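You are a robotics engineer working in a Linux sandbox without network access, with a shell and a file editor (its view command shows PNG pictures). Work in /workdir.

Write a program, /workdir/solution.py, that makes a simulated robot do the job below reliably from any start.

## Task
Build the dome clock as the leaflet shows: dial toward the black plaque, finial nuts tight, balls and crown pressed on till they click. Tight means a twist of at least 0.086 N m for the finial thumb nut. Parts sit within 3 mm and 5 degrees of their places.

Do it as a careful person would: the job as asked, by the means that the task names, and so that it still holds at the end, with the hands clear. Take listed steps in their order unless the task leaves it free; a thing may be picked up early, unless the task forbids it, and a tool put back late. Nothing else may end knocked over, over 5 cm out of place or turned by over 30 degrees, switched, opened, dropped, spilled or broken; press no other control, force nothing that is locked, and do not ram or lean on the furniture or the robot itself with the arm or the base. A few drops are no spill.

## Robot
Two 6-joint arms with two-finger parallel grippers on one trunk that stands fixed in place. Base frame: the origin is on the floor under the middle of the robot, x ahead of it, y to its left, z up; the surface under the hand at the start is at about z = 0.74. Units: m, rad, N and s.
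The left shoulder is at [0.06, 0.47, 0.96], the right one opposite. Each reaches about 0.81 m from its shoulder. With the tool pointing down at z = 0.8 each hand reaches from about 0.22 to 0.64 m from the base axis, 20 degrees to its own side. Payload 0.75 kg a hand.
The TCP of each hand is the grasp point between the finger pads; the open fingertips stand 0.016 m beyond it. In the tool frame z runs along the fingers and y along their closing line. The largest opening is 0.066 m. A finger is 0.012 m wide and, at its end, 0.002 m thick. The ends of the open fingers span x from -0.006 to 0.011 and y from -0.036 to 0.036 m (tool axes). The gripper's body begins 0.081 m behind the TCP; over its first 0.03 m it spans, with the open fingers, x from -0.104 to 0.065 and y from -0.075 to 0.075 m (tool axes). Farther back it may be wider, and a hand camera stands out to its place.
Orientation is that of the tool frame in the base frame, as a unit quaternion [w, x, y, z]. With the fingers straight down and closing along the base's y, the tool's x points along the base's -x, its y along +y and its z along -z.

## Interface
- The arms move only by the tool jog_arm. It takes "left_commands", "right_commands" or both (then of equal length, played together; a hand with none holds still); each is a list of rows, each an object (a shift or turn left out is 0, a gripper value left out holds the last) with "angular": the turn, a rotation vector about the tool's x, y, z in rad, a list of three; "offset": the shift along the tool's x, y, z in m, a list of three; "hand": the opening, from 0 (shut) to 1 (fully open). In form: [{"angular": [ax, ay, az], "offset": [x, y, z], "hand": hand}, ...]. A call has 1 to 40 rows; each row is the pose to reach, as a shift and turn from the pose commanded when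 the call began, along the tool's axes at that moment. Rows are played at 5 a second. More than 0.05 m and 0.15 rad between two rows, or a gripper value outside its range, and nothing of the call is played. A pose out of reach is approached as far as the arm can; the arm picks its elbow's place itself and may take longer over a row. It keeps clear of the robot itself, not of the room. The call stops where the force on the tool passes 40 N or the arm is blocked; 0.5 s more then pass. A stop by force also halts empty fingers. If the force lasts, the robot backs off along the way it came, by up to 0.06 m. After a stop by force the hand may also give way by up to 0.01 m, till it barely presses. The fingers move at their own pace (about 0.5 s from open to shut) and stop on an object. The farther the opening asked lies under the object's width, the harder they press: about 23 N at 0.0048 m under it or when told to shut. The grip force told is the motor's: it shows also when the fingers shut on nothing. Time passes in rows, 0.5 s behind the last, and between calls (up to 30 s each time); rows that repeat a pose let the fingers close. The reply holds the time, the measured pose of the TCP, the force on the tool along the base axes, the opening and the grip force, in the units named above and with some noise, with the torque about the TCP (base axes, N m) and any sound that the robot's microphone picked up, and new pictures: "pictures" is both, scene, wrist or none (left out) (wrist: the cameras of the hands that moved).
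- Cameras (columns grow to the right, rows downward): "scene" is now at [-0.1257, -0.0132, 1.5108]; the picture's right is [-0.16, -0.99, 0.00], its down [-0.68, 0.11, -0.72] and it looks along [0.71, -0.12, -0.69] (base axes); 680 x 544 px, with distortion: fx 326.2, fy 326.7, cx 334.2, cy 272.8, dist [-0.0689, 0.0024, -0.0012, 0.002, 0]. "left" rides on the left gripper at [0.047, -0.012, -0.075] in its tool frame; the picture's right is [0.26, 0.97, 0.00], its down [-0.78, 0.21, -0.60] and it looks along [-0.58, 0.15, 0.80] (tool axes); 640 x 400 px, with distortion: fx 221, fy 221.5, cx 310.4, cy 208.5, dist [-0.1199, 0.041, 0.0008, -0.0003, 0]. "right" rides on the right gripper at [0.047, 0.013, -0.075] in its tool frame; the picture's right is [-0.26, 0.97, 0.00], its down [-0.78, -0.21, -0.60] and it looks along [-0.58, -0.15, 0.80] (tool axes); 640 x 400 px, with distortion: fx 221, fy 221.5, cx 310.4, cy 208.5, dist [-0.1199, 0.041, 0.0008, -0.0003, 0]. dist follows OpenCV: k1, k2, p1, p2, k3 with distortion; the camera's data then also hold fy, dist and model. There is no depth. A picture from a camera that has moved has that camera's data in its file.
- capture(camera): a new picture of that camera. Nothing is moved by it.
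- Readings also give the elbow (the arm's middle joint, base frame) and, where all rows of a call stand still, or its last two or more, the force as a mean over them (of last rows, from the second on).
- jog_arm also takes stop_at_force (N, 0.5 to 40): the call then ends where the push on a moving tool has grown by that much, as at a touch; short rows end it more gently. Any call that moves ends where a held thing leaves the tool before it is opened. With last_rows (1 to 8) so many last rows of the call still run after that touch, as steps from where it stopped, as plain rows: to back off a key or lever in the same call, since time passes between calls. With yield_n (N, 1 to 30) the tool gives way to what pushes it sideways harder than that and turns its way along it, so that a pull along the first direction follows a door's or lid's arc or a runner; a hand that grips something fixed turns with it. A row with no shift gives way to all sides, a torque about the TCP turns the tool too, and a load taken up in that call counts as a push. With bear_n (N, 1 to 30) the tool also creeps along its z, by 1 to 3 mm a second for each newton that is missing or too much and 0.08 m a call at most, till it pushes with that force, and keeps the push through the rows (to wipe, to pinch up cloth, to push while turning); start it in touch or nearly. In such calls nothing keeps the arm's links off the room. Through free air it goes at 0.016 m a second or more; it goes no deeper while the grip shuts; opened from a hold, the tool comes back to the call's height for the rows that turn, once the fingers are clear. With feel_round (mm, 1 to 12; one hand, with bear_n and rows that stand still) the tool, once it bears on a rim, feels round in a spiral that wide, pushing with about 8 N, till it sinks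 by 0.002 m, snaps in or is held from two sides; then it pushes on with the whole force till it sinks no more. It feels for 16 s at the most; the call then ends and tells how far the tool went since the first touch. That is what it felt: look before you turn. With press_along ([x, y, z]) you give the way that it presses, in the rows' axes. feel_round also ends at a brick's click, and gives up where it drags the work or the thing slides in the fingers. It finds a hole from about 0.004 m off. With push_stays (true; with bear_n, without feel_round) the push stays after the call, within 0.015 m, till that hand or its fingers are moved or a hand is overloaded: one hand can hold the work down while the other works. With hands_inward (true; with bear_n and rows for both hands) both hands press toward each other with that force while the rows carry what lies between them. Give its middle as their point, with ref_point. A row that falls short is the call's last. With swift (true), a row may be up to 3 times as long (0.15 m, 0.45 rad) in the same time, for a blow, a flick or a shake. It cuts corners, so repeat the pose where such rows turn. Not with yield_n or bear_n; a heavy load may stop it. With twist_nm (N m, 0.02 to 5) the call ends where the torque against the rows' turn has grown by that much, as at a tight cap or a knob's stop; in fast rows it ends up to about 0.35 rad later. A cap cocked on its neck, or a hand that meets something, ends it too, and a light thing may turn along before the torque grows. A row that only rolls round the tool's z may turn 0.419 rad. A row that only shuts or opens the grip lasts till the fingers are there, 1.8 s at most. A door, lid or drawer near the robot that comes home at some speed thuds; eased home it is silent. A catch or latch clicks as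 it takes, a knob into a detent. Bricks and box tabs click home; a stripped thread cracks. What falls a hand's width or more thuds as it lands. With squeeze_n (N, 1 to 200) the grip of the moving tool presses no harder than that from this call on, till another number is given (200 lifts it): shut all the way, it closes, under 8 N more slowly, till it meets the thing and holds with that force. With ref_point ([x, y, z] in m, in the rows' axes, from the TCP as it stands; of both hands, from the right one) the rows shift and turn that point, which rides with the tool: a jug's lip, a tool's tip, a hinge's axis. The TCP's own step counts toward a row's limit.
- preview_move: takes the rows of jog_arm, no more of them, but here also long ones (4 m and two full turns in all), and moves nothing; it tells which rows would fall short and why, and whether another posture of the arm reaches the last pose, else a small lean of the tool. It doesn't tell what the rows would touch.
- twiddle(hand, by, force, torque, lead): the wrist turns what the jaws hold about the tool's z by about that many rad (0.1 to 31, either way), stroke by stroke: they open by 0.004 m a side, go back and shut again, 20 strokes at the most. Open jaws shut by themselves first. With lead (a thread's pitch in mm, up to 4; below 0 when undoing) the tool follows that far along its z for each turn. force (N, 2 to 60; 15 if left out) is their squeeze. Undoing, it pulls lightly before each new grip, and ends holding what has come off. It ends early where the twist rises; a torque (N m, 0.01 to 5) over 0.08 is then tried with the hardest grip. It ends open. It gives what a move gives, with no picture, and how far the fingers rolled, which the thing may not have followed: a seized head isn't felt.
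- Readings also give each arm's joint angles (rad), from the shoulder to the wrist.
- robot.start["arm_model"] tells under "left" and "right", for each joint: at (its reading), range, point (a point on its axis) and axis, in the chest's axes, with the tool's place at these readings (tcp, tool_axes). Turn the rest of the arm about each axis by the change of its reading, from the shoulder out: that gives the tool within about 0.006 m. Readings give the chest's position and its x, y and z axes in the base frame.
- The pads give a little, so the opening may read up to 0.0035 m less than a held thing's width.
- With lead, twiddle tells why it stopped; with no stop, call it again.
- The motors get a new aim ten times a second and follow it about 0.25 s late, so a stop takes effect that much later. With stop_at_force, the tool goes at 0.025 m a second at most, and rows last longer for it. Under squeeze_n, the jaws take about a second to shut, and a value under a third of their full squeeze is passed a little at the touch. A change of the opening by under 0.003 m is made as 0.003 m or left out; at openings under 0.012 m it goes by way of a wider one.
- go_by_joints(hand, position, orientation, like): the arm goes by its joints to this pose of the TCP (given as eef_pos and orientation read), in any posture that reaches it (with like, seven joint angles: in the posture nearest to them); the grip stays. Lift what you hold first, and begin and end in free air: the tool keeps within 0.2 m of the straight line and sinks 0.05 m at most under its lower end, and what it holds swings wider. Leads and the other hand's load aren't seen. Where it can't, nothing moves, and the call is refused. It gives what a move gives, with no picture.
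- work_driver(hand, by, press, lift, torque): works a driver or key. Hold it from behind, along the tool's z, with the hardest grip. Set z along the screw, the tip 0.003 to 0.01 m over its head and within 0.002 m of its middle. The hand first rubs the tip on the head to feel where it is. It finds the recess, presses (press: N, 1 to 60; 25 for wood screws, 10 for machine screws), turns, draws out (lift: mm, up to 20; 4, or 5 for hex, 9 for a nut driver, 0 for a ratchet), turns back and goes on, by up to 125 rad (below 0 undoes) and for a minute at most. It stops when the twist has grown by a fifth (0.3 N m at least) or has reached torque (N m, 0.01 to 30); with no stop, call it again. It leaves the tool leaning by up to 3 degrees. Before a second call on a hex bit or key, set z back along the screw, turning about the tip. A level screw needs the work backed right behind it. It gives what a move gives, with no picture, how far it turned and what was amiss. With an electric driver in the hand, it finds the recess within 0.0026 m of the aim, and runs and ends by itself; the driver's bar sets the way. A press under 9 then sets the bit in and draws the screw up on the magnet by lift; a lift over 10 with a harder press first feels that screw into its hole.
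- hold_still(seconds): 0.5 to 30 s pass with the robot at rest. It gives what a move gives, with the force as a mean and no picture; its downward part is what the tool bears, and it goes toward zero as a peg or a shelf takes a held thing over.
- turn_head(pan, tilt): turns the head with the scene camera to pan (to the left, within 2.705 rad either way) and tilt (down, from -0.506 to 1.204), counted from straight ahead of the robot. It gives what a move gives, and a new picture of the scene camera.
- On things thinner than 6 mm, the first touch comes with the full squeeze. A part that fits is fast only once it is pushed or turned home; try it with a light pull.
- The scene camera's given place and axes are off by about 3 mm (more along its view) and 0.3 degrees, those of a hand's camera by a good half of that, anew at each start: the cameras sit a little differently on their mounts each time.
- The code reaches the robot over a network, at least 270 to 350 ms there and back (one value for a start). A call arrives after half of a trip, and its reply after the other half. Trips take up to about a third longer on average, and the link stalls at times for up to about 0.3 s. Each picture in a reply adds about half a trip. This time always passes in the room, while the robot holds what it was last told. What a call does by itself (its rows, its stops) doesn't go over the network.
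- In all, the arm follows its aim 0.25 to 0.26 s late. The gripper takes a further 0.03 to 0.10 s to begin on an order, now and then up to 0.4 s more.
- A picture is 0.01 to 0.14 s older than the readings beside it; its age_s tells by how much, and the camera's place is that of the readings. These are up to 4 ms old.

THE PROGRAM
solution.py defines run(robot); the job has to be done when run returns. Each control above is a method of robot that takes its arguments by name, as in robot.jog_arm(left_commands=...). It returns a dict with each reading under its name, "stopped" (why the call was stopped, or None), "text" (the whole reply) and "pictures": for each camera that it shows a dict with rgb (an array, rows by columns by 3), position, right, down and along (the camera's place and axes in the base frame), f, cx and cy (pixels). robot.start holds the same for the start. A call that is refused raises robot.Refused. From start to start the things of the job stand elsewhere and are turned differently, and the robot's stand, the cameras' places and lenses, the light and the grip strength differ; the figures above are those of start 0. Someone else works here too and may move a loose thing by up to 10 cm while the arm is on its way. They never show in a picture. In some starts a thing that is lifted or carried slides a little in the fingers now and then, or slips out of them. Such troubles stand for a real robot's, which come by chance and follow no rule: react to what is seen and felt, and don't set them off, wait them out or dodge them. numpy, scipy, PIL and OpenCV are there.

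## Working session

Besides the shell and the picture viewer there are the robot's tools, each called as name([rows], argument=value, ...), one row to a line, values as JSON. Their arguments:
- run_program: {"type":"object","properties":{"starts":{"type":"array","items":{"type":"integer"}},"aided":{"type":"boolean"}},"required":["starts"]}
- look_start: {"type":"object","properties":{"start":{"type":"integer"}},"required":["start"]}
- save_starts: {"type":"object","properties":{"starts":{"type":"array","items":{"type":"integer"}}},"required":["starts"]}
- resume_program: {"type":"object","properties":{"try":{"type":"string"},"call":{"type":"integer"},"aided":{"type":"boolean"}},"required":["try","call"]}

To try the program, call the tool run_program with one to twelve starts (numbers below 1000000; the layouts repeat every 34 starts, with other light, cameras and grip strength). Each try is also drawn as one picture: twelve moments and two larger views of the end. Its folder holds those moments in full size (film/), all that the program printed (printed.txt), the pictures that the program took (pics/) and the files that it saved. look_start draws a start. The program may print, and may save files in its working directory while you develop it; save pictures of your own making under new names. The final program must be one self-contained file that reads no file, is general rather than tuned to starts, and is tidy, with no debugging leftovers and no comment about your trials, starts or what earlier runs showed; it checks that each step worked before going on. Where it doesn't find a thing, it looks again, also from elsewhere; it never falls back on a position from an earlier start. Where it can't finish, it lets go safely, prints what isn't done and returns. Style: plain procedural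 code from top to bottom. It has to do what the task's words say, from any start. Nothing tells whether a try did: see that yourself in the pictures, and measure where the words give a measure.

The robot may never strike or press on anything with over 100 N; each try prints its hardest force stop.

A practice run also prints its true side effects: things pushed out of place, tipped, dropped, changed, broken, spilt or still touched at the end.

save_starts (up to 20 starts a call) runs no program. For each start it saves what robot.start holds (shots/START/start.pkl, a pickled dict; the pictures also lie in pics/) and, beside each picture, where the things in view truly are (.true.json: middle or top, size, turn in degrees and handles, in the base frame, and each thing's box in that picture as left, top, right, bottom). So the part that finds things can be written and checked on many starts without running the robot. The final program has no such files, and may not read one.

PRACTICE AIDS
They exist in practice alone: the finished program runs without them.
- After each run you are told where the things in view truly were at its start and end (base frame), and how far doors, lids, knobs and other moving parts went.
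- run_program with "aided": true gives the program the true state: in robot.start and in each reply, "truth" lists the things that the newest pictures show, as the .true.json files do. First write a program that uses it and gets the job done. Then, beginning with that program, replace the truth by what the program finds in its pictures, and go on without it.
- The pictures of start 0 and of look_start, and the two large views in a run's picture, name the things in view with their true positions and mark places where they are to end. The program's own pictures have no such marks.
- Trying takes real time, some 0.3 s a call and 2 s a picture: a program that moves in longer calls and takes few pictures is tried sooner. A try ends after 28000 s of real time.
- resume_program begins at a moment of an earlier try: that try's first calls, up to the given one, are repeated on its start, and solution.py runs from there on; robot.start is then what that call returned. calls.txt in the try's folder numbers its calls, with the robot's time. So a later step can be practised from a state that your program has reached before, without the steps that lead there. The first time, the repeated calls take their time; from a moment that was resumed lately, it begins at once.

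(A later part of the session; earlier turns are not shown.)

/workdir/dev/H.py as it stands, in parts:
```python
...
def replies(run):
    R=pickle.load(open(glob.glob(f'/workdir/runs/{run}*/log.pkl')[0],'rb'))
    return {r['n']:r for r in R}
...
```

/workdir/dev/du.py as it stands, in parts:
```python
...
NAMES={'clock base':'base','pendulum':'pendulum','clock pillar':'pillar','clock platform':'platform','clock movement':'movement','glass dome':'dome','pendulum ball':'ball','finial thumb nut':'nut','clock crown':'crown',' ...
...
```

```bash
cd /workdir; cat src/d_vision.py src/e_world.py
```

```text
# ---------------------------------------------------------------- pictures

COLOUR_GAIN = {camera: np.ones(3, np.float32) for camera in ERRORS}


def view_of(reply, camera):
    """A picture with its camera's data and the colour maps that the fits work on."""
    picture = reply["pictures"][camera]
    u, _, vt = np.linalg.svd(np.array([picture["right"], picture["down"], picture["along"]], float).T)
    view = {"camera": camera, "read": pose_of(picture["position"], u @ vt), "dist": np.array(picture["dist"], float),
            "focal": np.array([picture["f"], picture["fy"]]), "centre": np.array([picture["cx"], picture["cy"]])}
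    rgb = picture["rgb"].astype(np.float32)
    view["covered"] = np.zeros(rgb.shape[:2], np.uint8)
    if camera != "scene":
        view["joints"] = read_joints(reply, camera)
        view["read"] = pose_of(reply[camera + "_eef_pos"], u @ vt @ MOUNT[camera][:3, :3].T)
        view["opening"] = reply[camera + "_gripper_width"]
    locate(view)
    add_colour_maps(view, rgb)
    return view


def camera_pose(view):
    camera = view["camera"]
    if camera == "scene":
        return twisted(view["read"], ERRORS["scene"])
    return true_pose(camera, view["joints"], view["read"]) @ twisted(MOUNT[camera], ERRORS[camera][11:])


def locate(view):
    """Sets the view's camera pose, and what the fingers hide, by the present calibration."""
    view["pose"] = camera_pose(view)
    if view["camera"] != "scene":
        view["tool"] = true_pose(view["camera"], view["joints"], view["read"])
        fingers = np.zeros_like(view["covered"])
        for side in (-1, 1):
            paint(view, FINGER[side], view["tool"] @ pose_of([0, side * view["opening"] / 2, 0]), fingers)
        view["covered"] = cv2.dilate(fingers, np.ones((7, 7), np.uint8))


def add_colour_maps(view, rgb):
    """Balances the colours on the green table top, then tells brass, wood and table apart."""
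    soft = cv2.GaussianBlur(rgb, (0, 0), 0.7)
    red, green, blue = soft[::4, ::4].transpose(2, 0, 1)
    felt = (green > 1.1 * red) & (green > 1.03 * blue) & (blue > 0.6 * green) & (green > 35)
    if felt.mean() > 0.08:
        gain = np.array([0.8, 1.0, 0.79]) / np.median(soft[::4, ::4][felt] / green[felt][:, None], axis=0)
        COLOUR_GAIN[view["camera"]] = np.clip(gain, 0.8, 1.25).astype(np.float32)
    red, green, blue = (soft * COLOUR_GAIN[view["camera"]]).transpose(2, 0, 1)
    top = np.maximum(red, green)
    blueness = (blue + 3) / (top + 3)
    view["rgb"], view["blueness"] = rgb * COLOUR_GAIN[view["camera"]], blueness
    view["table"] = ((green > 1.1 * red) & (blueness > 0.62) & (blueness < 0.95)).astype(np.float32)
    view["wood"] = ((red > 1.18 * green) & (blueness > 0.42) & (blueness < 0.68) & (red > 45)).astype(np.float32)
    span = int(np.clip(0.017 * view["focal"][0] / (view["pose"][2, 3] - TABLE), 6, 40))
    woody = cv2.dilate((cv2.blur(view["wood"], (span, span)) > 0.85).astype(np.uint8), np.ones((2 * span + 3,) * 2, np.uint8))
    deep = np.clip((0.50 - blueness) / 0.1, 0, 1) * (top > 22)
    glint = (green > 150) & (red < 1.2 * green) & (red > green) & (green - blue > 50)
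    warm = np.clip((red / (green + 1) - 0.96) / 0.1, 0, 1) * (blueness < 0.7) * (top > 35) * (woody == 0)
    view["brass"] = np.maximum(np.maximum(deep, warm), glint).astype(np.float32)
    white = (red > 0.95 * green) & (blueness > 0.68) & (top > 70)
    view["works"] = cv2.morphologyEx(np.maximum(view["brass"], white), cv2.MORPH_CLOSE, np.ones((3, 3)))


def pixels_of(view, points):
    """Where points of the base frame fall in the picture."""
    local = carry(inverse(view["pose"]), points)
    depth = np.maximum(local[..., 2], 0.3 * np.hypot(local[..., 0], local[..., 1]) + 1e-6)
    x, y = local[..., 0] / depth, local[..., 1] / depth
    k1, k2, p1, p2, k3 = view["dist"]
    r2 = x * x + y * y
    capped = np.minimum(r2, 3.5)
    scale = 1 + capped * (k1 + capped * (k2 + capped * k3))
    return view["centre"] + view["focal"] * np.stack([x * scale + 2 * p1 * x * y + p2 * (r2 + 2 * x * x),
                                                      y * scale + p1 * (r2 + 2 * y * y) + 2 * p2 * x * y], -1)


def rays_of(view, pixels):
    """The directions in the base frame that pixels look along."""
    seen = (np.asarray(pixels, float) - view["centre"]) / view["focal"]
    k1, k2, p1, p2, k3 = view["dist"]
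    x, y = seen[..., 0], seen[..., 1]
    for _ in range(12):
        r2 = x * x + y * y
        scale = 1 + r2 * (k1 + r2 * (k2 + r2 * k3))
        x, y = ((seen[..., 0] - 2 * p1 * x * y - p2 * (r2 + 2 * x * x)) / scale,
                (seen[..., 1] - p1 * (r2 + 2 * y * y) - 2 * p2 * x * y) / scale)
    return unit(np.stack([x, y, np.ones_like(x)], -1) @ view["pose"][:3, :3].T)


def points_at_height(view, pixels, height):
    rays, eye = rays_of(view, pixels), view["pose"][:3, 3]
    return eye + rays * ((height - eye[2]) / np.minimum(rays[..., 2], -0.02))[..., None]


def paint(view, body, pose, canvas, origin=(0, 0), zoom=1):
    """Fills the body's silhouette into the canvas, whose top left pixel is the picture's pixel 'origin'."""
    ends, _, owner = sight_planes(body, carry(inverse(pose), view["pose"][:3, 3]))
    share = np.linspace(0, 1, 2 if body["radius"] < 0.04 else 6)[:, None]
    points = ends[:, None, 0] * (1 - share) + ends[:, None, 1] * share
    pixels = np.clip((pixels_of(view, carry(pose, points)) - origin + 0.5) * zoom - 0.5, -4000, 4000)
    for number in np.unique(owner):
        ring = pixels[owner == number].reshape(-1, 2)
        offsets = ring - ring.mean(0)
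        ring = ring[np.argsort(np.arctan2(offsets[:, 1], offsets[:, 0]))]
        cv2.fillPoly(canvas, [np.round(ring * 16).astype(np.int32)], 1, shift=4)
    return canvas


def sample(image, pixels):
    pixels = np.asarray(pixels, np.float32)
    return cv2.remap(image, pixels[..., 0], pixels[..., 1], cv2.INTER_LINEAR, borderMode=cv2.BORDER_REPLICATE)


def in_picture(view, pixels, border=3):
    return ((pixels >= border) & (pixels <= np.array(view["covered"].shape[::-1]) - 1 - border)).all(-1)


def in_sight(view, pixels, border=3):
    rows, columns = view["covered"].shape
    x, y = np.round(pixels[..., 0]).astype(int), np.round(pixels[..., 1]).astype(int)
    return in_picture(view, pixels, border) & (view["covered"][np.clip(y, 0, rows - 1), np.clip(x, 0, columns - 1)] == 0)


# ---------------------------------------------------------------- fitting a body to the edges in a picture


def edge_offsets(view, pixels, normals, stuff, reach):
    """How far out along the normals the picture's edge lies (pixels), and where one was found at all."""
    steps = np.arange(-reach - 3, reach + 3.01, 0.5)
    line = pixels[:, None] + normals[:, None] * steps[:, None]
    rgb = sample(view["rgb"], line)
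    red, green = rgb[..., 0], rgb[..., 1]
    change = rgb[:, :-2] - rgb[:, 2:]
    if stuff in ("brass", "wood", "works"):
        share = ndimage.uniform_filter1d(sample(view[stuff], line), 3, axis=1)
        jump = share[:, 2:-10] - share[:, 10:-2]
        fall = change @ np.float32([1, -1, 0] if stuff == "wood" else [0.22, 0, -1])
        if stuff != "wood":
            fall = np.where(green[:, :-2] + red[:, :-2] > 1.5 * (green[:, 2:] + red[:, 2:]), np.abs(fall), fall)
        fall = fall[:, 4:-4]
        score = (jump > 0.45) * fall[:, 1:-1] / (fall.max(1, keepdims=True).clip(4, None))
        least = 3.0
    else:
        fall = {"any": np.linalg.norm(change, axis=2) / 1.5, "dark": -change.mean(2), "pale": change[..., 2]}[stuff][:, 4:-4]
        score = np.sqrt(np.clip(fall[:, 1:-1] / fall.max(1, keepdims=True).clip(3, None), 0, 1))
        least = 3.5 if stuff == "any" else 2.0
    peak = (fall[:, 1:-1] >= fall[:, :-2]) & (fall[:, 1:-1] >= fall[:, 2:]) & (fall[:, 1:-1] > least)
    score = peak * np.minimum(score, 0.7) * (1 - 0.6 * np.abs(steps[6:-6]) / reach)
    best, rows = score.argmax(1), np.arange(len(pixels))
    before, here, after = fall[rows, best], fall[rows, best + 1], fall[rows, best + 2]
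    offsets = steps[6:-6][best] + 0.25 * (after - before) / np.maximum(2 * here - before - after, 1e-3)
    found = (score[rows, best] > 0.1) & in_sight(view, pixels + normals * np.clip(offsets, -reach, reach)[:, None])
    return np.where(found, offsets, 0.0), found


def edge_terms(view, body, pose, stuff, reach):
    """Misfits along the outline (pixels), their slopes by a twist of the pose, and the count of points in sight."""
    eye = carry(inverse(pose), view["pose"][:3, 3])
    pixel = 1 / view["focal"][0]
    size = body["radius"] / max(norm(body["middle"] - eye), 0.02) / pixel
    points, along, outward = outline(body, eye, np.clip(size / 25, 1.0, 3.0) * pixel, 1.2 * pixel)
    points, along, outward = carry(pose, points), along @ pose[:3, :3].T, outward @ pose[:3, :3].T
    pixels = pixels_of(view, points)
    seen = in_sight(view, pixels)
    if not seen.any():
        return np.zeros(0), np.zeros((0, 6)), 0, np.zeros((0, 2))
    points, along, outward, pixels = points[seen], along[seen], outward[seen], pixels[seen]
    slope = (pixels_of(view, points[:, None] + 1e-5 * np.eye(3)) - pixels[:, None]) / 1e-5
    tangent = unit(np.einsum("nk,nkj->nj", along, slope))
    normals = np.c_[tangent[:, 1], -tangent[:, 0]]
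    normals *= np.sign((normals * np.einsum("nk,nkj->nj", outward, slope)).sum(1))[:, None]
    offsets, found = edge_offsets(view, pixels, normals, stuff, reach)
    push = np.einsum("nkj,nj->nk", slope, normals)
    slopes = np.c_[push, np.cross(points - pose[:3, 3], push)]
    return offsets[found], slopes[found], len(points), (pixels + normals * offsets[:, None])[found]


def edge_weights(misfits, reach):
    """Weights that discount stray edges; neighbouring points share their errors, hence the wide spread."""
    return 1 / (1 + (misfits / max(0.6, reach / 4)) ** 2) ** 2 / max(0.7, reach / 3) ** 2


def fit(view, features, pose, spread, reaches=(6, 4, 3, 2, 2)):
    """The pose that suits the picture's edges best, starting from one that is good to 'spread' (or that covariance).

    Also tells the share of the visible outline that lies on edges, the count of such points, and the
    information and pull that the edges alone put on a twist of the pose. Blur and gloss make outlines
    look a little fatter or thinner, so that is fitted along as a seventh unknown.
    """
    first, prior = pose, np.zeros((7, 7))
    prior[:6, :6] = np.diag(1 / np.maximum(spread, 1e-6) ** 2) if np.ndim(spread) == 1 else np.linalg.inv(spread)
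    prior[6, 6] = 1 / 0.35 ** 2
    for reach in reaches:
        terms = [edge_terms(view, body, pose, stuff, reach) for body, stuff in features]
        misfits, slopes = np.concatenate([t[0] for t in terms]), np.vstack([t[1] for t in terms])
        slopes = np.c_[slopes, np.ones(len(slopes))]
        step, drift = np.zeros(7), np.r_[twist_between(first, pose), 0]
        for soften in (2, 1, 1):
            weighted = slopes.T * edge_weights(misfits - slopes @ step, reach * soften) * min(1, 120 / max(len(misfits), 1))
            step = np.linalg.solve(weighted @ slopes + prior, weighted @ misfits - prior @ drift)
        pose = twisted(pose, step[:6])
    good = int((np.abs(misfits - slopes @ step) < 1.0).sum())
    whole, pull = weighted @ slopes, weighted @ (misfits - slopes[:, :6] @ step[:6])
    by_swell = whole[:6, 6] / (whole[6, 6] + prior[6, 6])
    return {"pose": pose, "share": good / max(sum(t[2] for t in terms), 1), "count": good,
            "information": whole[:6, :6] - np.outer(by_swell, whole[6, :6]), "pull": pull[:6] - by_swell * pull[6]}


def good_fit(view, features, pose, spread, least, reaches=(6, 4, 3, 2, 2)):
    """The fit, if more than the 'least' share of the outline bears it out, else None.

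    Brass mirrors what is round it, so at need edges of any colour will do, but more of them are asked for.
    """
    for edges, share in ((features, least), ([(body, "any") for body, _ in features], 0.67)):
        found = fit(view, edges, pose, spread, reaches)
        if found["share"] > share and found["count"] >= 12:
            return found
    return None


def match(view, body, stuff, pose, within):
    """Shifts the body level by up to 'within' (m) to where its silhouette best covers the stuff: score and pose."""
    middle = carry(pose, body["middle"])
    centre = pixels_of(view, middle)
    slope = (pixels_of(view, middle + 1e-3 * np.eye(3)) - centre) / 1e-3
    scale = np.linalg.norm(slope, axis=1).max()
    if not in_picture(view, centre, -0.4 * body["radius"] * scale):
        return -1.0, pose
    zoom = min(1.0, 24 / (body["radius"] * scale))
    half, slack = int(1.5 * body["radius"] * scale * zoom) + 4, int(within * scale * zoom) + 1
    origin = centre - half / zoom + 0.5 / zoom - 0.5
    inner = paint(view, body, pose, np.zeros((2 * half, 2 * half), np.uint8), origin, zoom)
    width = 2 * int(np.clip(0.25 * body["radius"] * scale * zoom, 2, 6)) + 1
    ring = cv2.dilate(inner, cv2.getStructuringElement(cv2.MORPH_ELLIPSE, (width, width))) - inner
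    steps = (np.arange(2 * (half + slack)) - slack + 0.5) / zoom - 0.5
    pixels = origin + np.stack(np.meshgrid(steps, steps), -1)
    visible = in_sight(view, pixels, 0).astype(np.float32)
    shown = sample(view[stuff], pixels) * visible
    hit, area, spill, rim = [cv2.matchTemplate(image, shape.astype(np.float32), cv2.TM_CCORR)
                             for shape in (inner, ring) for image in (shown, visible)]
    score = hit / np.maximum(area, 0.55 * inner.sum() + 1) - spill / np.maximum(rim, 0.3 * ring.sum() + 1)
    row, column = np.unravel_index(score.argmax(), score.shape)
    shift = np.linalg.solve(slope[:2] @ slope[:2].T + (0.1 * scale) ** 2 * np.eye(2),
                            slope[:2] @ (np.array([column, row]) - slack) / zoom)
    return float(score.max()), shifted(pose, [*shift, 0])


# ---------------------------------------------------------------- what is where, and the calibration

# Things by name. Each is "loose" on the table, "built" onto a host, "watched" (built, and measured anew), or in a hand.
THINGS = {}
LOST = {}  # where the things that are missing were last
STAYS = []  # each time a thing rested somewhere: its pose, the guess before, and its sightings
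DOUBT = {"errors": None}
VIEW_NOISE = np.diag([0.00025] * 3 + [0.001] * 3) ** 2


def kind_named(name):
    return name.split()[0]


def known(name):
    if name not in THINGS:
        raise RuntimeError("the %s is not to be found" % kind_named(name))
    return THINGS[name]


def doubt_of(shift, turn=0.002, tilt=0.002, height=0.0003):
    return np.array([shift, shift, height, tilt, tilt, turn])


def put(name, pose, spread):
    """Notes that a thing has come to rest at about this pose."""
    stay = {"pose": pose, "guess": pose, "prior": np.diag(1 / np.square(spread)), "sightings": []}
    STAYS.append(stay)
    thing = THINGS.setdefault(name, {"name": name, "kind": kind_named(name)})
    thing.update(stay=stay, where="loose", features=KINDS[thing["kind"]]["features"])
    return thing


def lose(thing):
    """Notes that a thing is no longer where it was; what has left a hand is taken to lie below it."""
    if thing["name"] in THINGS:
        pose = place_of(thing)
        LOST[thing["name"]] = pose if thing["where"] == "loose" else pose_of([*pose[:2, 3], TABLE])
        del THINGS[thing["name"]]


def put_disc(pose, shift):
    """Notes that the base has moved with all that is on it; only its round disc is fitted till its turn is found again."""
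    for thing in THINGS.values():
        if thing["where"] == "watched":
            fasten(thing, "base", place_of(thing))
    put("base", pose, doubt_of(shift))["features"] = KINDS["base"]["features"][:1]


def turn_known():
    return len(THINGS["base"]["features"]) > 1


def place_of(thing):
    if thing["where"] in HANDS:
        return tool_now(thing["where"]) @ thing["in_hand"]
    if thing["where"] == "built":
        return place_of(THINGS[thing["host"]]) @ thing["mount"]
    return thing["stay"]["pose"]


def middle_of(thing):
    return carry(place_of(thing), outer_body(thing["kind"])["middle"])


def fasten(thing, host, pose):
    thing.update(where="built", host=host, mount=inverse(place_of(THINGS[host])) @ pose)


def built(kind):
    return [thing for thing in THINGS.values() if thing["kind"] == kind and thing["where"] in ("built", "watched")]


def riders(name):
    return [thing for thing in THINGS.values() if thing["where"] == "built" and thing["host"] == name]


def watch(name, spread):
    """Starts to measure the base, or a part on it with what that carries, anew."""
    thing = put(name, place_of(THINGS[name]), spread)
    if name != "base":
        pieces = [carry(rider["mount"], piece) for rider in riders(name) for piece in outer_body(rider["kind"])["corners"]]
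        body = body_of(*outer_body(thing["kind"])["corners"], *pieces)
        thing.update(where="watched", features=[(body, "any")] + thing["features"][1:])
    return thing


def error_slopes(view, point):
    """How a pose at this point, fixed to the view's camera, moves with each of the calibration's unknowns."""
    camera, eye = view["camera"], camera_pose(view)[:3, 3]

    def turns(axes, origins):
        return np.c_[np.cross(axes, point - origins), axes]

    def shifts(axes):
        return np.c_[axes, np.zeros((3, 3))]

    if camera == "scene":
        rows, first = [shifts(np.eye(3)), turns(np.eye(3), eye)], 2 * len(ARM_SPREAD)
    else:
        tool, origins, axes = links(camera, view["joints"] + ERRORS[camera][:6])
        rows = [turns(axes, origins), shifts(np.eye(3)), turns(np.eye(3)[:2], SHOULDER[camera]),
                shifts(tool[:3, :3].T), turns(tool[:3, :3].T, eye)]
        first = HANDS.index(camera) * len(ARM_SPREAD)
    rows = np.vstack(rows)
    slopes = np.zeros((6, 2 * len(ARM_SPREAD) + 6))
    slopes[:, first:first + len(rows)] = rows.T
    return slopes


def add_sighting(thing, view, found):
    soften = np.linalg.inv(np.eye(6) + found["information"] @ VIEW_NOISE * (9 if view["camera"] == "scene" else 1))
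    sighting = {key: view.get(key) for key in ("camera", "joints", "read")}
    sighting.update(relative=inverse(view["pose"]) @ found["pose"], information=soften @ found["information"],
                    pull=soften @ found["pull"])
    thing["stay"]["sightings"].append(sighting)


def stay_terms(stay):
    """The normal equations of a stay's sightings; the unknowns are a twist of its pose, then the calibration."""
    count = 6 + 2 * len(ARM_SPREAD) + 6
    normal, pull = np.zeros((count, count)), np.zeros(count)
    normal[:6, :6], pull[:6] = stay["prior"], stay["prior"] @ twist_between(stay["pose"], stay["guess"])
    for sighting in stay["sightings"]:
        seen = camera_pose(sighting) @ sighting["relative"]
        off = twist_between(seen, stay["pose"])
        slopes = np.c_[np.eye(6), -error_slopes(sighting, seen[:3, 3])]
        strain = sighting["pull"] - sighting["information"] @ off
        weight = 1.0
        if sighting.get("tried"):
            weight = 1 / (1 + strain @ np.linalg.solve(sighting["information"] + np.diag([1e4] * 3 + [10] * 3), strain) / 30)
        sighting["tried"] = True
        normal += weight * slopes.T @ sighting["information"] @ slopes
        pull += weight * slopes.T @ strain
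    return normal, pull


def calibrate(rounds=2):
    """Fits the arms' and cameras' errors and all resting poses to all sightings so far."""
    spread = np.concatenate(list(ERROR_SPREAD.values()))
    current = [thing["stay"] for thing in THINGS.values()]
    STAYS[:] = [stay for stay in STAYS if len(stay["sightings"]) > 1 or any(stay is other for other in current)]
    for _ in range(rounds):
        errors = np.concatenate(list(ERRORS.values()))
        normal, pull = np.diag(1 / spread ** 2), -errors / spread ** 2
        for stay in STAYS:
            own, own_pull = stay_terms(stay)
            stay["doubt"] = np.linalg.inv(own[:6, :6])
            stay["follows"], stay["step"] = -stay["doubt"] @ own[:6, 6:], stay["doubt"] @ own_pull[:6]
            normal += own[6:, 6:] + own[6:, :6] @ stay["follows"]
            pull += own_pull[6:] - own[6:, :6] @ stay["step"]
        DOUBT["errors"] = np.linalg.inv(normal)
        step = DOUBT["errors"] @ pull
        for name, part in zip(ERRORS, np.split(errors + step, [len(ARM_SPREAD), 2 * len(ARM_SPREAD)])):
            ERRORS[name] = part
        for stay in STAYS:
            stay["pose"] = twisted(stay["pose"], stay["step"] + stay["follows"] @ step)


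def doubt_in_view(thing, view):
    """The covariance of the thing's pose as this view's camera would see it."""
    stay = thing["stay"]
    if "doubt" not in stay:
        calibrate(1)
    slopes = stay["follows"] - error_slopes(view, stay["pose"][:3, 3])
    return stay["doubt"] + slopes @ DOUBT["errors"] @ slopes.T + 4 * VIEW_NOISE


def without_others(view, name=None, glass=False):
    """The view with the other brass things counted as covered; for a part on the base, only what the hands hold.

    With 'glass', the dome's glass and the leaflet cover what is behind them too.
    """
    others, watched = np.zeros_like(view["covered"]), name in THINGS and THINGS[name]["where"] == "watched"
    bodies = [(ROOM["stand"], np.eye(4))] if glass and ROOM["stand"] else []
    for thing in THINGS.values():
        if name == "base" and thing["kind"] == "pillar" and thing["where"] == "built":
            continue  # the rods' tips show in front of the pillars
        if thing["name"] != name and thing["kind"] not in FIXTURES and (thing["where"] in HANDS or not watched):
            pose = view["tool"] @ thing["in_hand"] if thing["where"] == view["camera"] else place_of(thing)
            bodies.append((KINDS[thing["kind"]]["solid"] if glass else outer_body(thing["kind"]), pose))
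    for body, pose in bodies:
        middle = carry(inverse(view["pose"]) @ pose, body["middle"])
        if middle[2] > max(0.4 * norm(middle) - body["radius"], 0.0):
            paint(view, body, pose, others)
    return dict(view, covered=view["covered"] | cv2.dilate(others, np.ones((5, 5), np.uint8)))


def pixel_doubt(view, point, covariance):
    """How many pixels a point with this covariance may be off."""
    slope = (pixels_of(view, point + 1e-4 * np.eye(3)) - pixels_of(view, point)) / 1e-4
    return float(np.sqrt(np.linalg.eigvalsh(slope.T @ covariance @ slope)[-1]))


def measure(thing, view):
    """Fits a resting thing in the view, by its silhouette first where its place is in doubt. None if it doesn't show well."""
    pose, (body, stuff) = thing["stay"]["pose"], thing["features"][0]
    middle = carry(inverse(view["pose"]) @ pose, body["middle"])
    if middle[2] < 0.45 * norm(middle):
        return None
    covariance, view = doubt_in_view(thing, view), without_others(view, thing["name"])
    doubt = pixel_doubt(view, pose[:3, 3], covariance[:3, :3])
    if doubt > 1.5 and stuff != "any":
        score, moved = match(view, body, stuff, pose, 3 * np.sqrt(np.trace(covariance[:3, :3])))
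        if score > 0.45:
            pose = moved
        elif np.trace(covariance[:3, :3]) > 0.003 ** 2:
            return None
    size = body["radius"] / norm(middle) * view["focal"][0]
    reaches = [reach for reach in (12, 8, 5, 3) if reach < max(3.5, min(size / 3.5, 3 * doubt + 3))]
    return good_fit(view, thing["features"], pose, covariance, 0.6 if stuff == "any" else 0.45, reaches + [2, 2])


def notice(view, names=None):
    """Adds a sighting for each resting thing that shows where it is expected, the large ones first."""
    seen = []
    locate(view)
    for thing in sorted(THINGS.values(), key=lambda thing: -outer_body(thing["kind"])["radius"]):
        if thing["where"] in ("loose", "watched") and (names is None or thing["name"] in names):
            found = measure(thing, view)
            if found:
                add_sighting(thing, view, found)
                seen.append(thing["name"])
                if len(seen) == 1 and norm(twist_between(thing["stay"]["pose"], found["pose"])[:3]) > 0.002:
                    calibrate()
                    locate(view)
    calibrate()
    locate(view)
    return seen


def votes(views, points, stuff="brass"):
    """For each point, how many of the views show the stuff there, and how many show the point at all."""
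    shown = seen = 0
    for view in views:
        pixels = pixels_of(view, points)
        sight = in_sight(view, pixels)
        shown, seen = shown + sample(view[stuff], pixels) * sight, seen + sight
    return shown, seen


def gone(thing, view):
    """True if the view has a clear, sharp sight of the thing's place, and hardly any of it is there."""
    body, stuff = thing["features"][0]
    points = carry(place_of(thing), np.vstack([(corners + corners.mean(0)) / 2 for corners in body["corners"]]))
    if norm(middle_of(thing) - view["pose"][:3, 3]) > (1.3 if view["camera"] == "scene" else 0.3):
        return False
    shown, seen = votes([without_others(view, thing["name"], glass=True)], points[None], stuff)
    return seen.mean() > 0.8 and shown.sum() < 0.15 * seen.sum()
```

```bash
cd /workdir; cat dev/H.py dev/v.py dev/lg.py; grep -v "^ *$" runs/042_start394/printed.txt | tail -40 | cut -c1-200
```

```text
"""dev harness: logs every call, keeps replies (pictures included) for later."""
import sys, time, traceback, os
sys.path.insert(0,'/workdir/dev')
from du import *
import S
L={'f':None,'n':0,'replies':[],'tag':'','t0':0,'depth':0}
def say(*a,show=False):
    print(*a,file=L['f'],flush=True)
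    if show: print(*a)
def tag(t): L['tag']=t; say('##',t)
def brief(r,h):
    p=S.true_pose(h,read_joints(r,h),read_pose(r,h))
    return f"{h[0].upper()} {np.round(p[:3,3]*1000,1)} F{r[h+'_wrist_force']} T{r[h+'_wrist_torque']} w{r[h+'_gripper_width']*1000:.1f} g{r[h+'_gripper_force']}"
class Proxy:
    def __init__(s,robot): s.robot=robot; s.start=robot.start; s.Refused=robot.Refused
    def __getattr__(s,control):
        def call(**a):
            try: r=getattr(s.robot,control)(**a)
            except s.robot.Refused as e:
                say('REFUSED',control,str(e)[:150]); L['n']+=L.get('count_refused',0); raise
            L['n']+=1
            h=a.get('hand') or ('left' if 'left_commands' in a else 'right' if 'right_commands' in a else None)
            extra=[l for l in r['text'].split('\n') if l and not l.startswith(('left_','right_','chest','head','time')) and 'joints allow' not in l]
            opts={k:v for k,v in a.items() if not k.endswith('commands') and k not in('hand','position','orientation','like') and v!='none'}
            say(f"{L['n']:4d} {r.get('time',0):6.1f}/{time.time()-L['t0']:.0f} {control[:6]}{len(a.get(str(h)+'_commands',[]))}",brief(r,h) if h and h+'_eef_pos' in r else '',opts or '',r['stopped'] or '',extra or '')
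            k=dict(r,tag=L['tag'],n=L['n'],errors={c:e.copy() for c,e in S.ERRORS.items()},args=a); k.pop('text')
            if r.get('pictures'):
                k['things']={t['name']:(t['kind'],t['where'],S.place_of(t)) for t in S.THINGS.values()}
                k['pictures']={c:dict(p,rgb=cv2.imencode('.jpg',p['rgb'][...,::-1],[cv2.IMWRITE_JPEG_QUALITY,97,cv2.IMWRITE_JPEG_SAMPLING_FACTOR,cv2.IMWRITE_JPEG_SAMPLING_FACTOR_444])[1]) for c,p in r['pictures'].items()}
            L['replies'].append(k); L['time']=r.get('time',L.get('time',0))
            if r.get('truth'): L['truth']=r['truth']
            return r
        return call
def short(x):
    if isinstance(x,dict):
        if 'name' in x: return x['name']
        if 'cost' in x and 'hand' in x:
            t=x.get('take',{}).get('tool'); u=x.get('set',{}).get('tool')
            return f"<{x['hand'][0]} c{x['cost']:.1f}"+''.join(f" lean{tilt_of(p@FLIP)/DEG:.0f}" for p in (t,u) if p is not None)+'>'
        if 'camera' in x: return 'view'+str(x.get('seen',''))
        return 'dict'
    if isinstance(x,np.ndarray): return str(np.round(x[:3,3]*1000,1))+f'y{yaw_of(x)/DEG:.1f}t{tilt_of(x)/DEG:.1f}' if x.shape==(4,4) else str(np.round(x,4)) if x.size<7 else 'arr'
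    if isinstance(x,(list,tuple)): return str(list(x)) if all(isinstance(y,str) for y in x) else f'[{len(x)}]'
    if isinstance(x,float): return f'{x:.4f}'
    return '' if callable(x) else str(x)
def trace(name,after=None,before=True):
    f=getattr(S,name)
    def g(*a,**k):
        if before: say('>',name,*[short(x) for x in a])
        out=f(*a,**k)
        if after: say('<',name,after(out,*a))
        return out
    setattr(S,name,g)
def state(names=None): return '; '.join(f"{t['name']}:{t['where'][0]} {short(place_of(t))}" for t in S.THINGS.values() if names is None or t['name'] in names)
def begin(robot,n=0):
    robot=Proxy(robot)
    L.update(f=open('log.txt','w'),n=n,replies=[],t0=time.time())
    S.NOW.update(robot=robot,reply=robot.start)
    for h in HANDS: S.ARMS[h]['aim']=read_pose(robot.start,h)
    L['replies'].append(dict(robot.start,tag='start',n=n))
    S.print=lambda *a: (say('!!',L['n'],*a,show=True), sys.exc_info()[0] not in (None,RuntimeError) and say(traceback.format_exc()[-600:],show=True))
    for n in ('take','set_down','seat_part','leave','drag','settle_base','tighten','take_stock','stand_back','search','preview','bring','clear_deck'): trace(n)
    trace('seek_on_deck',lambda o,*a:f'{o[0]:.2f} {short(o[1])}',False)
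    trace('sits',lambda o,*a:o,False); trace('dome_is_home',lambda o:f"{o} {short(S.THINGS['dome']['mount'])}",False)
    trace('press_on',lambda o,t,*a:t['clicked']); trace('examine_ball',lambda o,n:state([n])); trace('ball_pose',lambda o,*a:f'{short(o[0])} {o[1]:.2f}',False); trace('examine',lambda o,*a:short(place_of(o)))
    trace('check_front',lambda o,n:state([n])); trace('front_evidence',lambda o,*a:'%.2f'%o,False)
    trace('notice',lambda o,*a:' '.join(x.replace(' ','') for x in o),False)
    trace('measure_held',lambda o,t,*a:f"{o} {short(t['in_hand'])}",False)
    trace('find',lambda o,n,v:state(n),False); trace('find_turn',lambda o,t,*a:f"{o} {short(place_of(t))}",False)
    trace('refit',lambda o,t,*a:f"{o} {short(place_of(t))}",False); trace('find_rods',lambda o,*a:state(['base']),False)
    trace('let_down',lambda o,h,g,e,s:f"{o} miss {np.round(miss(h,g)*1e3,1)} short {s*1e3:.1f} q3 {joints_now(h)[2]:.2f}"); trace('lower',lambda o,h,g,*a:f"{o} miss {np.round(miss(h,g)*1e3,1)}",False)
    return robot
def end():
    pickle.dump(L['replies'],open('log.pkl','wb')); say('calls %d sim %.0f real %.0f'%(L['n'],L.get('time',0),time.time()-L['t0']),show=True)
STATE=('LOST','THINGS','STAYS','DOUBT','ERRORS','ARMS','ROOM','COLOUR_GAIN')
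def checkpoint(name):
    pickle.dump((L['n'],{k:getattr(S,k) for k in STATE}),open(f'ck_{name}.pkl','wb')); say('CHECKPOINT',name,L['n'],'|',state())
def restore(path):
    n,d=pickle.load(open(path,'rb')); L['n']=n
    for k,v in d.items():
        o=getattr(S,k)
        if isinstance(o,list): o[:]=v
        else: o.clear(); o.update(v)
def guarded(f):
    def run(robot):
        robot=begin(robot)
        try: f(robot)
        except Exception: say(traceback.format_exc()[-700:],show=True)
        finally: end()
    return run
def job(first=0,last=99,attempts=None):
    if attempts: S.ATTEMPTS=attempts
    for k,(title,step) in enumerate(S.STEPS):
        if first<=k<=last:
            tag(title)
            if not S.carry_out(title,step):
                say('FAILED at',title,show=True); checkpoint('fail'); return
            checkpoint(str(k))
def replies(run):
    R=pickle.load(open(glob.glob(f'/workdir/runs/{run}*/log.pkl')[0],'rb'))
    return {r['n']:r for r in R}
def view_at(R,n,cam=None,errors=True):
    r=R[n]; cam=cam or list(r['pictures'])[0]; p=r['pictures'][cam]
    if p['rgb'].ndim<3: p['rgb']=cv2.imdecode(p['rgb'],1)[...,::-1]
    if errors and 'errors' in r:
        for c,e in r['errors'].items(): S.ERRORS[c]=e.copy()
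    v=view_of(r,cam); v['n']=n; v['tag']=r['tag']; v['things']=r.get('things'); return v
def ori(az,lean=0): return rot_z(az*DEG)@rot_y(-lean*DEG)@FLIP[:3,:3]
def true(*names):
    for t in L.get('truth',[]):
        if NAMES.get(t['name']) in names: say('   TRUE',t['name'],t['centre'],'yaw',t['yaw'],'tilt',t['tilt'],t['foot_top_z'])
def inject(count=3,kinds=('pendulum','pillar','platform','nut','movement','crown')):
    """dev only: lets go of some parts at lift or in mid travel, to exercise the recoveries"""
    start=int(os.getcwd().split('start')[-1]); rng=np.random.default_rng(start)
    todo={kinds[(start+k*(1+start//6%2))%len(kinds)]:rng.choice(['lift','way']) for k in range(count)}
    say('INJECT',{k:str(v) for k,v in todo.items()},show=True)
    rise,swing=S.rise,S.swing
    def due(hand,when):
        t=S.held_by(hand)
        if t and todo.get(t['kind'])==when: del todo[t['kind']]; return True
    def drop(hand): say('DROP',short(tool_now(hand))); S.set_opening(hand,min(.066,width_now(hand)+.008))
    def r(hand,height):
        if due(hand,'lift'): rise(hand,rng.uniform(.03,.08)); drop(hand)
        return rise(hand,height)
    def s(hand,q):
        if due(hand,'way'): here=joints_now(hand); swing(hand,here+(q-here)*rng.uniform(.15,.6)); drop(hand)
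        return swing(hand,q)
    S.rise,S.swing=r,s
def inject_deck(kinds):
    """dev only: drops parts on the base's deck"""
    start=int(os.getcwd().split('start')[-1]); rng=np.random.default_rng(start); todo=dict(kinds); bring=S.bring
    say('INJECT DECK',kinds,show=True)
    def b(thing,plan,goal):
        k=thing['kind']
        if k in todo and goal[2,3]>TABLE+.03 and len(S.built(k))>=todo[k]:
            del todo[k]; base=place_of(THINGS['base'])
            goals=[g for a in (65,90,115,245,270,295) for g in S.all_round(base@pose_of([.047*np.cos(a*DEG),.047*np.sin(a*DEG),.031]))]
            p=S.plan_carry(thing,None,goals,LIFT)
            if p:
                bring(thing,p,p['goal'])
                for h in (.04,.015,.004): S.slide(p['hand'],S.tool_for(thing,p['goal'],h))
                say('DROP'); S.set_opening(p['hand'],width_now(p['hand'])+.008)
        return bring(thing,plan,goal)
    S.bring=b
"""v.py run n1,n2,... [half mm] [thing|tcp] [size]: rectified crops with the believed outlines"""
import sys; sys.path.insert(0,'/workdir/dev')
from H import *
R=replies(sys.argv[1]); ns=[int(x) for x in sys.argv[2].split(',')]; half=float(sys.argv[3])/1000 if len(sys.argv)>3 else 0; what=sys.argv[4] if len(sys.argv)>4 else 'tcp'; size=int(sys.argv[5]) if len(sys.argv)>5 else 400
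ims=[]; ns=[next(m for m in sorted(R) if m>=n and R[m].get('pictures') and 'scene' not in R[m]['pictures']) for n in ns]
for n in ns:
    v=view_at(R,n); items=[(b,p) for k,w,p in v['things'].values() for b,st in KINDS[k]['features'] if carry(inverse(v['pose'])@p,b['middle'])[2]>0.02]
    if not half:
        ims.append(overlay(v,items,box=(0,0)+v['rgb'].shape[1::-1],zoom=1)); continue
    c=carry(v['tool'],[.003,0,float(what[3:] or 12)/1000]) if what.startswith('tcp') else carry(v['things'][what][2],KINDS[v['things'][what][0]]['solid']['middle'])
    up=None if abs(unit(c-v['pose'][:3,3])[2])<.8 else -v['tool'][:3,0]
    ims.append(show(v,c,half,items,size,up=up,gain=1.3,step=6))
sheet(ims,min(len(ims),(1280//ims[0].size[0])),'/workdir/tmp/v.png',ns)
"""lg.py run [from] [to] [T] [s]: compact log (s: steps only)"""
import sys,re,glob
a=int(sys.argv[2]) if len(sys.argv)>2 else 0; b=int(sys.argv[3]) if len(sys.argv)>3 else 99999; n=0; out=[]; steps='s' in sys.argv[4:]
for l in open(glob.glob(f'/workdir/runs/{sys.argv[1]}*/log.txt')[0]):
    m=re.match(r' *(\d+) +[\d./]+ (\w+) ',l)
    if m: n=int(m.group(1))
    if not a<=n<=b: continue
    if steps and (m and not re.search(r"\['|stop",l) or l.startswith(('< notice','< lower','< align','< measure_held True','> bring','> preview','> leave'))): continue
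    l=re.sub(r", 'press_along': \[[^]]*\]","",l.rstrip()); l=re.sub(r' T\[[^]]*\]','',l) if 'T' not in sys.argv[4:] else l; l=l.replace("{'pictures': 'wrist'}",'pic').replace('jog_ar','j'); l=re.sub(r' +',' ',l)
    l=re.sub(r' [\d.]+/\d+ ',' ',l); l=re.sub(r' g[\d.]+','',l) if 'g' not in sys.argv[4:] else l
    if l.startswith('<') and out and not steps: out[-1]+=' '+l
    else: out.append((f'{n} ' if steps and not m else '')+l)
print('\n'.join(x[:(700 if 'CHECKP' in x and 'c' in sys.argv[4:] else 30 if 'CHECKP' in x else 300)] for x in out))
!! 69 At placing the base: the movement slipped from the fingers.
!! 114 At placing the base: the movement is not where it was.
!! 130 At placing the base: the movement is not where it was.
!! 146 At placing the base: the movement is not where it was.
!! 162 At placing the base: the movement is not where it was.
!! 178 At placing the base: the movement is not where it was.
FAILED at placing the base
calls 178 sim 424 real 624
```

```bash
cd /workdir/dev; python -c "import du,H"; python lg.py 042_start394 55 130 s | cut -c1-220; python v.py 042_start394 77,113,129 70 movement 420
```

```text
57 < front_evidence 0.94
57 < check_front movement:l [363.4 -63.8 739.7]y-95.9t0.0
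57 CHECKPOINT 0 57 | base:l [5
57 ## placing the base
57 > take movement <r c0.3 lean15 lean15>
 69 j6 R [365.1 -64.8 869. ] F[-0.2, -0.2, -2.2] w0.0 stopped in row 6 (right hand): the held thing left the tool; the commanded pose is now the measured one ['stopped in row 6 (right hand): the held thing left the tool;
69 !! 69 At placing the base: the movement slipped from the fingers.
69 > stand_back
72 > take_stock
74 > search [1]
74 < find movement:l [417.1 -0.2 740. ]y47.0t0.0
77 < find movement:l [420.5 -0.1 740. ]y47.4t0.0
77 > check_front movement
79 < front_evidence -1.15
83 < front_evidence -2.38
83 < check_front movement:l [420.5 -0.1 740. ]y-132.6t0.0
83 > take pendulum <l c0.0 lean0 lean0>
86 < refit True [337.2 123.3 740.2]y-1.8t0.0
97 > set_down pendulum <l c0.0 lean0 lean0>
110 < refit True [470. 239.3 739.9]y-0.0t0.0
110 > take movement <r c1.1 lean15 lean15>
113 < refit False [420.5 -0.1 740. ]y-132.6t0.0
114 !! 114 At placing the base: the movement is not where it was.
114 > stand_back
116 > take_stock
118 > search [1]
118 < find movement:l [417.6 0. 740. ]y47.8t0.0
121 < find movement:l [419.5 -1.2 740. ]y49.0t0.0
121 > check_front movement
123 < front_evidence -1.17
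127 < front_evidence -2.38
127 < check_front movement:l [419.5 -1.2 740. ]y-131.0t0.0
127 > take movement <r c1.1 lean15 lean15>
129 < refit False [419.5 -1.2 740. ]y-131.0t0.0
130 !! 130 At placing the base: the movement is not where it was.
130 > stand_back
```

View /workdir/tmp/v.png

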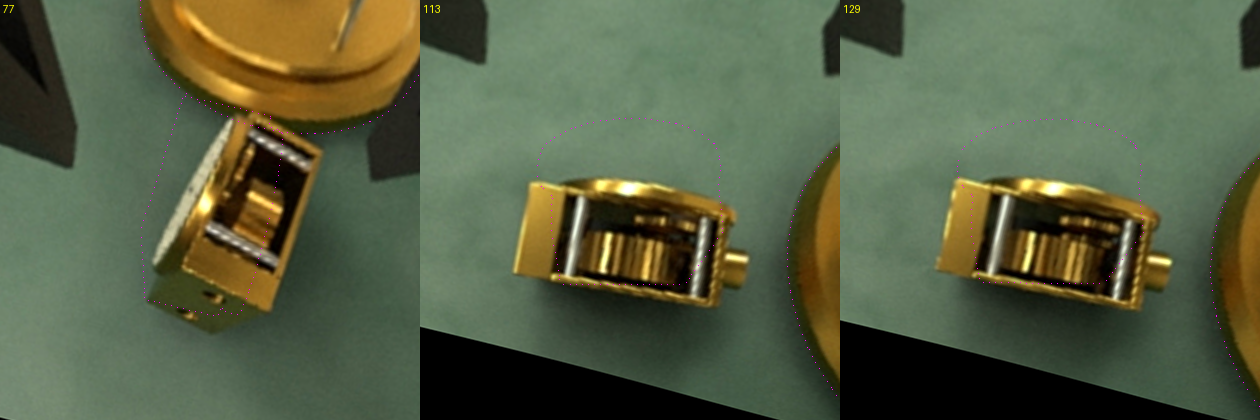

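```bash
cd /workdir/dev; grep -v "^ *$" ../runs/042_start396/printed.txt | tail -12 | cut -c1-200; grep -n "find pend\|refit\|^!!\|take_stock\|> take" ../runs/042_start396/log.txt | cut -c1-160 | head -50; python - <<'E'
from H import *
R=replies('042_start396')
for n,r in R.items():
    if r.get('pictures') and n>60:
        t=[t for t in r.get('truth',[]) if NAMES.get(t['name'])=='pendulum']
        print(n,list(r['pictures']),[(x['centre'],x['yaw'],x['tilt']) for x in t], 'pendulum' in r['things'])
E
```

```text
!! 188 At the pendulum: the pendulum slipped from the fingers.
!! 201 At the pendulum: the pendulum is not where it was.
!! 222 At the pendulum: the fingers didn't shut on the pendulum.
!! 239 At the pendulum: the pendulum is not where it was.
!! 255 At the pendulum: the pendulum is not where it was.
!! 268 At the pendulum: the pendulum is not where it was.
FAILED at the pendulum
calls 268 sim 529 real 644
83:< find pendulum:l [511.9 514.7 739.8]y62.9t0.0
176:< find pendulum:l [512.7 514.1 739.9]y63.9t0.0
239:> take ball 1 <l c0.1 lean15 lean15>
277:> take nut 1 <r c0.2 lean0 lean0>
282:< refit True [331.2 -24.4 747.8]y165.9t90.0
287:< refit True [331.3 -24.4 747.8]y170.5t90.0
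317:< refit True [ 407.8 -176.3  748. ]y50.8t90.0
318:> take crown <r c0.4 lean15 lean15>
323:< refit True [443.5 -31.2 748.1]y116.8t90.0
328:< refit True [443.6 -31.1 748.1]y122.2t90.0
358:< refit True [ 470.7 -105.8  748.4]y53.5t90.0
427:> take pendulum <l c0.1 lean15 lean15>
431:< refit True [512.3 513.5 739.7]y64.1t0.0
436:< refit True [512.4 513.6 739.7]y64.1t0.0
449:!! 188 At the pendulum: the pendulum slipped from the fingers.
454:> take_stock
461:< find pendulum:l [515.1 272.8 750.1]y-32.6t35.0
468:< find pendulum:l [522.5 261.3 748. ]y22.5t0.0
474:> take pendulum <l c0.1 lean15 lean15>
479:< refit False [522.1 264.2 748. ]y27.7t0.0
481:!! 201 At the pendulum: the pendulum is not where it was.
486:> take_stock
493:< find pendulum:l [515.7 272.7 750.2]y-32.3t35.0
500:< find pendulum:l [523.6 261.2 748. ]y22.5t0.0
506:> take pendulum <l c0.1 lean15 lean15>
510:< refit True [522.2 263.4 748. ]y28.0t0.0
515:< refit False [522.2 263.4 748. ]y28.0t0.0
523:!! 222 At the pendulum: the fingers didn't shut on the pendulum.
532:> take_stock
539:< find pendulum:l [514.  272.9 750.1]y-26.4t35.0
546:< find pendulum:l [527.8 262.8 748. ]y22.5t0.0
552:> take pendulum <l c0.1 lean15 lean15>
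557:< refit False [524.7 265.9 748. ]y28.4t0.0
559:!! 239 At the pendulum: the pendulum is not where it was.
564:> take_stock
571:< find pendulum:l [515.7 271.9 750.1]y-24.2t35.0
578:< find pendulum:l [524.6 264.9 748. ]y33.8t0.0
585:< find pendulum:l [520.2 275.6 750.1]y-39.1t35.0
592:> take pendulum <l c0.5 lean5 lean30>
597:< refit False [523.9 264.8 748. ]y29.0t0.0
599:!! 255 At the pendulum: the pendulum is not where it was.
604:> take_stock
611:< find pendulum:l [514.2 273.3 750.1]y-26.6t35.0
618:< find pendulum:l [525.9 264.  748. ]y22.5t0.0
624:> take pendulum <l c0.1 lean15 lean15>
629:< refit False [524.4 266.1 748. ]y28.7t0.0
631:!! 268 At the pendulum: the pendulum is not where it was.
65 ['left'] [([0.51, 0.515, 0.772], -116.0, 0)] True
67 ['left'] [([0.51, 0.515, 0.772], -116.0, 0)] True
78 ['left'] [([0.51, 0.515, 0.772], -116.0, 0)] True
81 ['right'] [([0.51, 0.515, 0.772], -116.0, 0)] True
84 ['right'] [([0.51, 0.515, 0.772], -116.0, 0)] True
92 ['right'] [([0.51, 0.515, 0.772], -116.0, 0)] True
94 ['right'] [([0.51, 0.515, 0.772], -116.0, 0)] True
105 ['right'] [([0.51, 0.515, 0.772], -116.0, 0)] True
107 ['right'] [([0.51, 0.515, 0.772], -116.0, 0)] True
110 ['right'] [([0.51, 0.515, 0.772], -116.0, 0)] True
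118 ['right'] [([0.51, 0.515, 0.772], -116.0, 0)] True
120 ['right'] [([0.51, 0.515, 0.772], -116.0, 0)] True
131 ['right'] [([0.51, 0.515, 0.772], -116.0, 0)] True
135 ['left'] [([0.51, 0.515, 0.772], -116.0, 0)] True
139 ['left'] [([0.51, 0.515, 0.772], -116.0, 0)] True
158 ['left'] [([0.51, 0.515, 0.772], -116.0, 0)] True
160 ['left'] [([0.51, 0.515, 0.772], -116.0, 0)] True
163 ['right'] [([0.51, 0.515, 0.772], -116.0, 0)] True
165 ['right'] [([0.51, 0.515, 0.772], -116.0, 0)] True
167 ['right'] [([0.51, 0.515, 0.772], -116.0, 0)] True
171 ['right'] [([0.51, 0.515, 0.772], -116.0, 0)] True
174 ['left'] [([0.51, 0.515, 0.772], -116.0, 0)] True
176 ['left'] [([0.51, 0.515, 0.772], -116.0, 0)] True
179 ['left'] [([0.51, 0.515, 0.772], -116.0, 0)] True
187 ['left'] [([0.509, 0.515, 0.85], -115.0, 1)] True
193 ['scene'] [([0.526, 0.262, 0.78], -145.0, 34)] False
196 ['left'] [([0.526, 0.262, 0.78], -145.0, 34)] True
198 ['left'] [([0.526, 0.262, 0.78], -145.0, 34)] True
200 ['left'] [([0.526, 0.262, 0.78], -145.0, 34)] True
206 ['scene'] [([0.526, 0.262, 0.78], -145.0, 34)] False
209 ['left'] [([0.526, 0.262, 0.78], -145.0, 34)] True
211 ['left'] [([0.526, 0.262, 0.78], -145.0, 34)] True
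213 ['left'] [([0.526, 0.262, 0.78], -145.0, 34)] True
216 ['left'] [([0.526, 0.262, 0.78], -145.0, 34)] True
231 ['scene'] [([0.529, 0.265, 0.78], -143.0, 34)] False
234 ['left'] [([0.529, 0.265, 0.78], -143.0, 34)] True
236 ['left'] [([0.529, 0.265, 0.78], -143.0, 34)] True
238 ['left'] [([0.529, 0.265, 0.78], -143.0, 34)] True
244 ['scene'] [([0.529, 0.265, 0.78], -143.0, 34)] False
247 ['left'] [([0.529, 0.265, 0.78], -143.0, 34)] True
249 ['left'] [([0.529, 0.265, 0.78], -143.0, 34)] True
252 ['left'] [([0.529, 0.265, 0.78], -143.0, 34)] True
254 ['left'] [([0.529, 0.265, 0.78], -143.0, 34)] True
260 ['scene'] [([0.529, 0.265, 0.78], -143.0, 34)] False
263 ['left'] [([0.529, 0.265, 0.78], -143.0, 34)] True
265 ['left'] [([0.529, 0.265, 0.78], -143.0, 34)] True
267 ['left'] [([0.529, 0.265, 0.78], -143.0, 34)] True
```

```bash
cd /workdir/dev; python v.py 042_start396 196,198,200,209,213,252 60 pendulum 420
```

```text
(no output)
```

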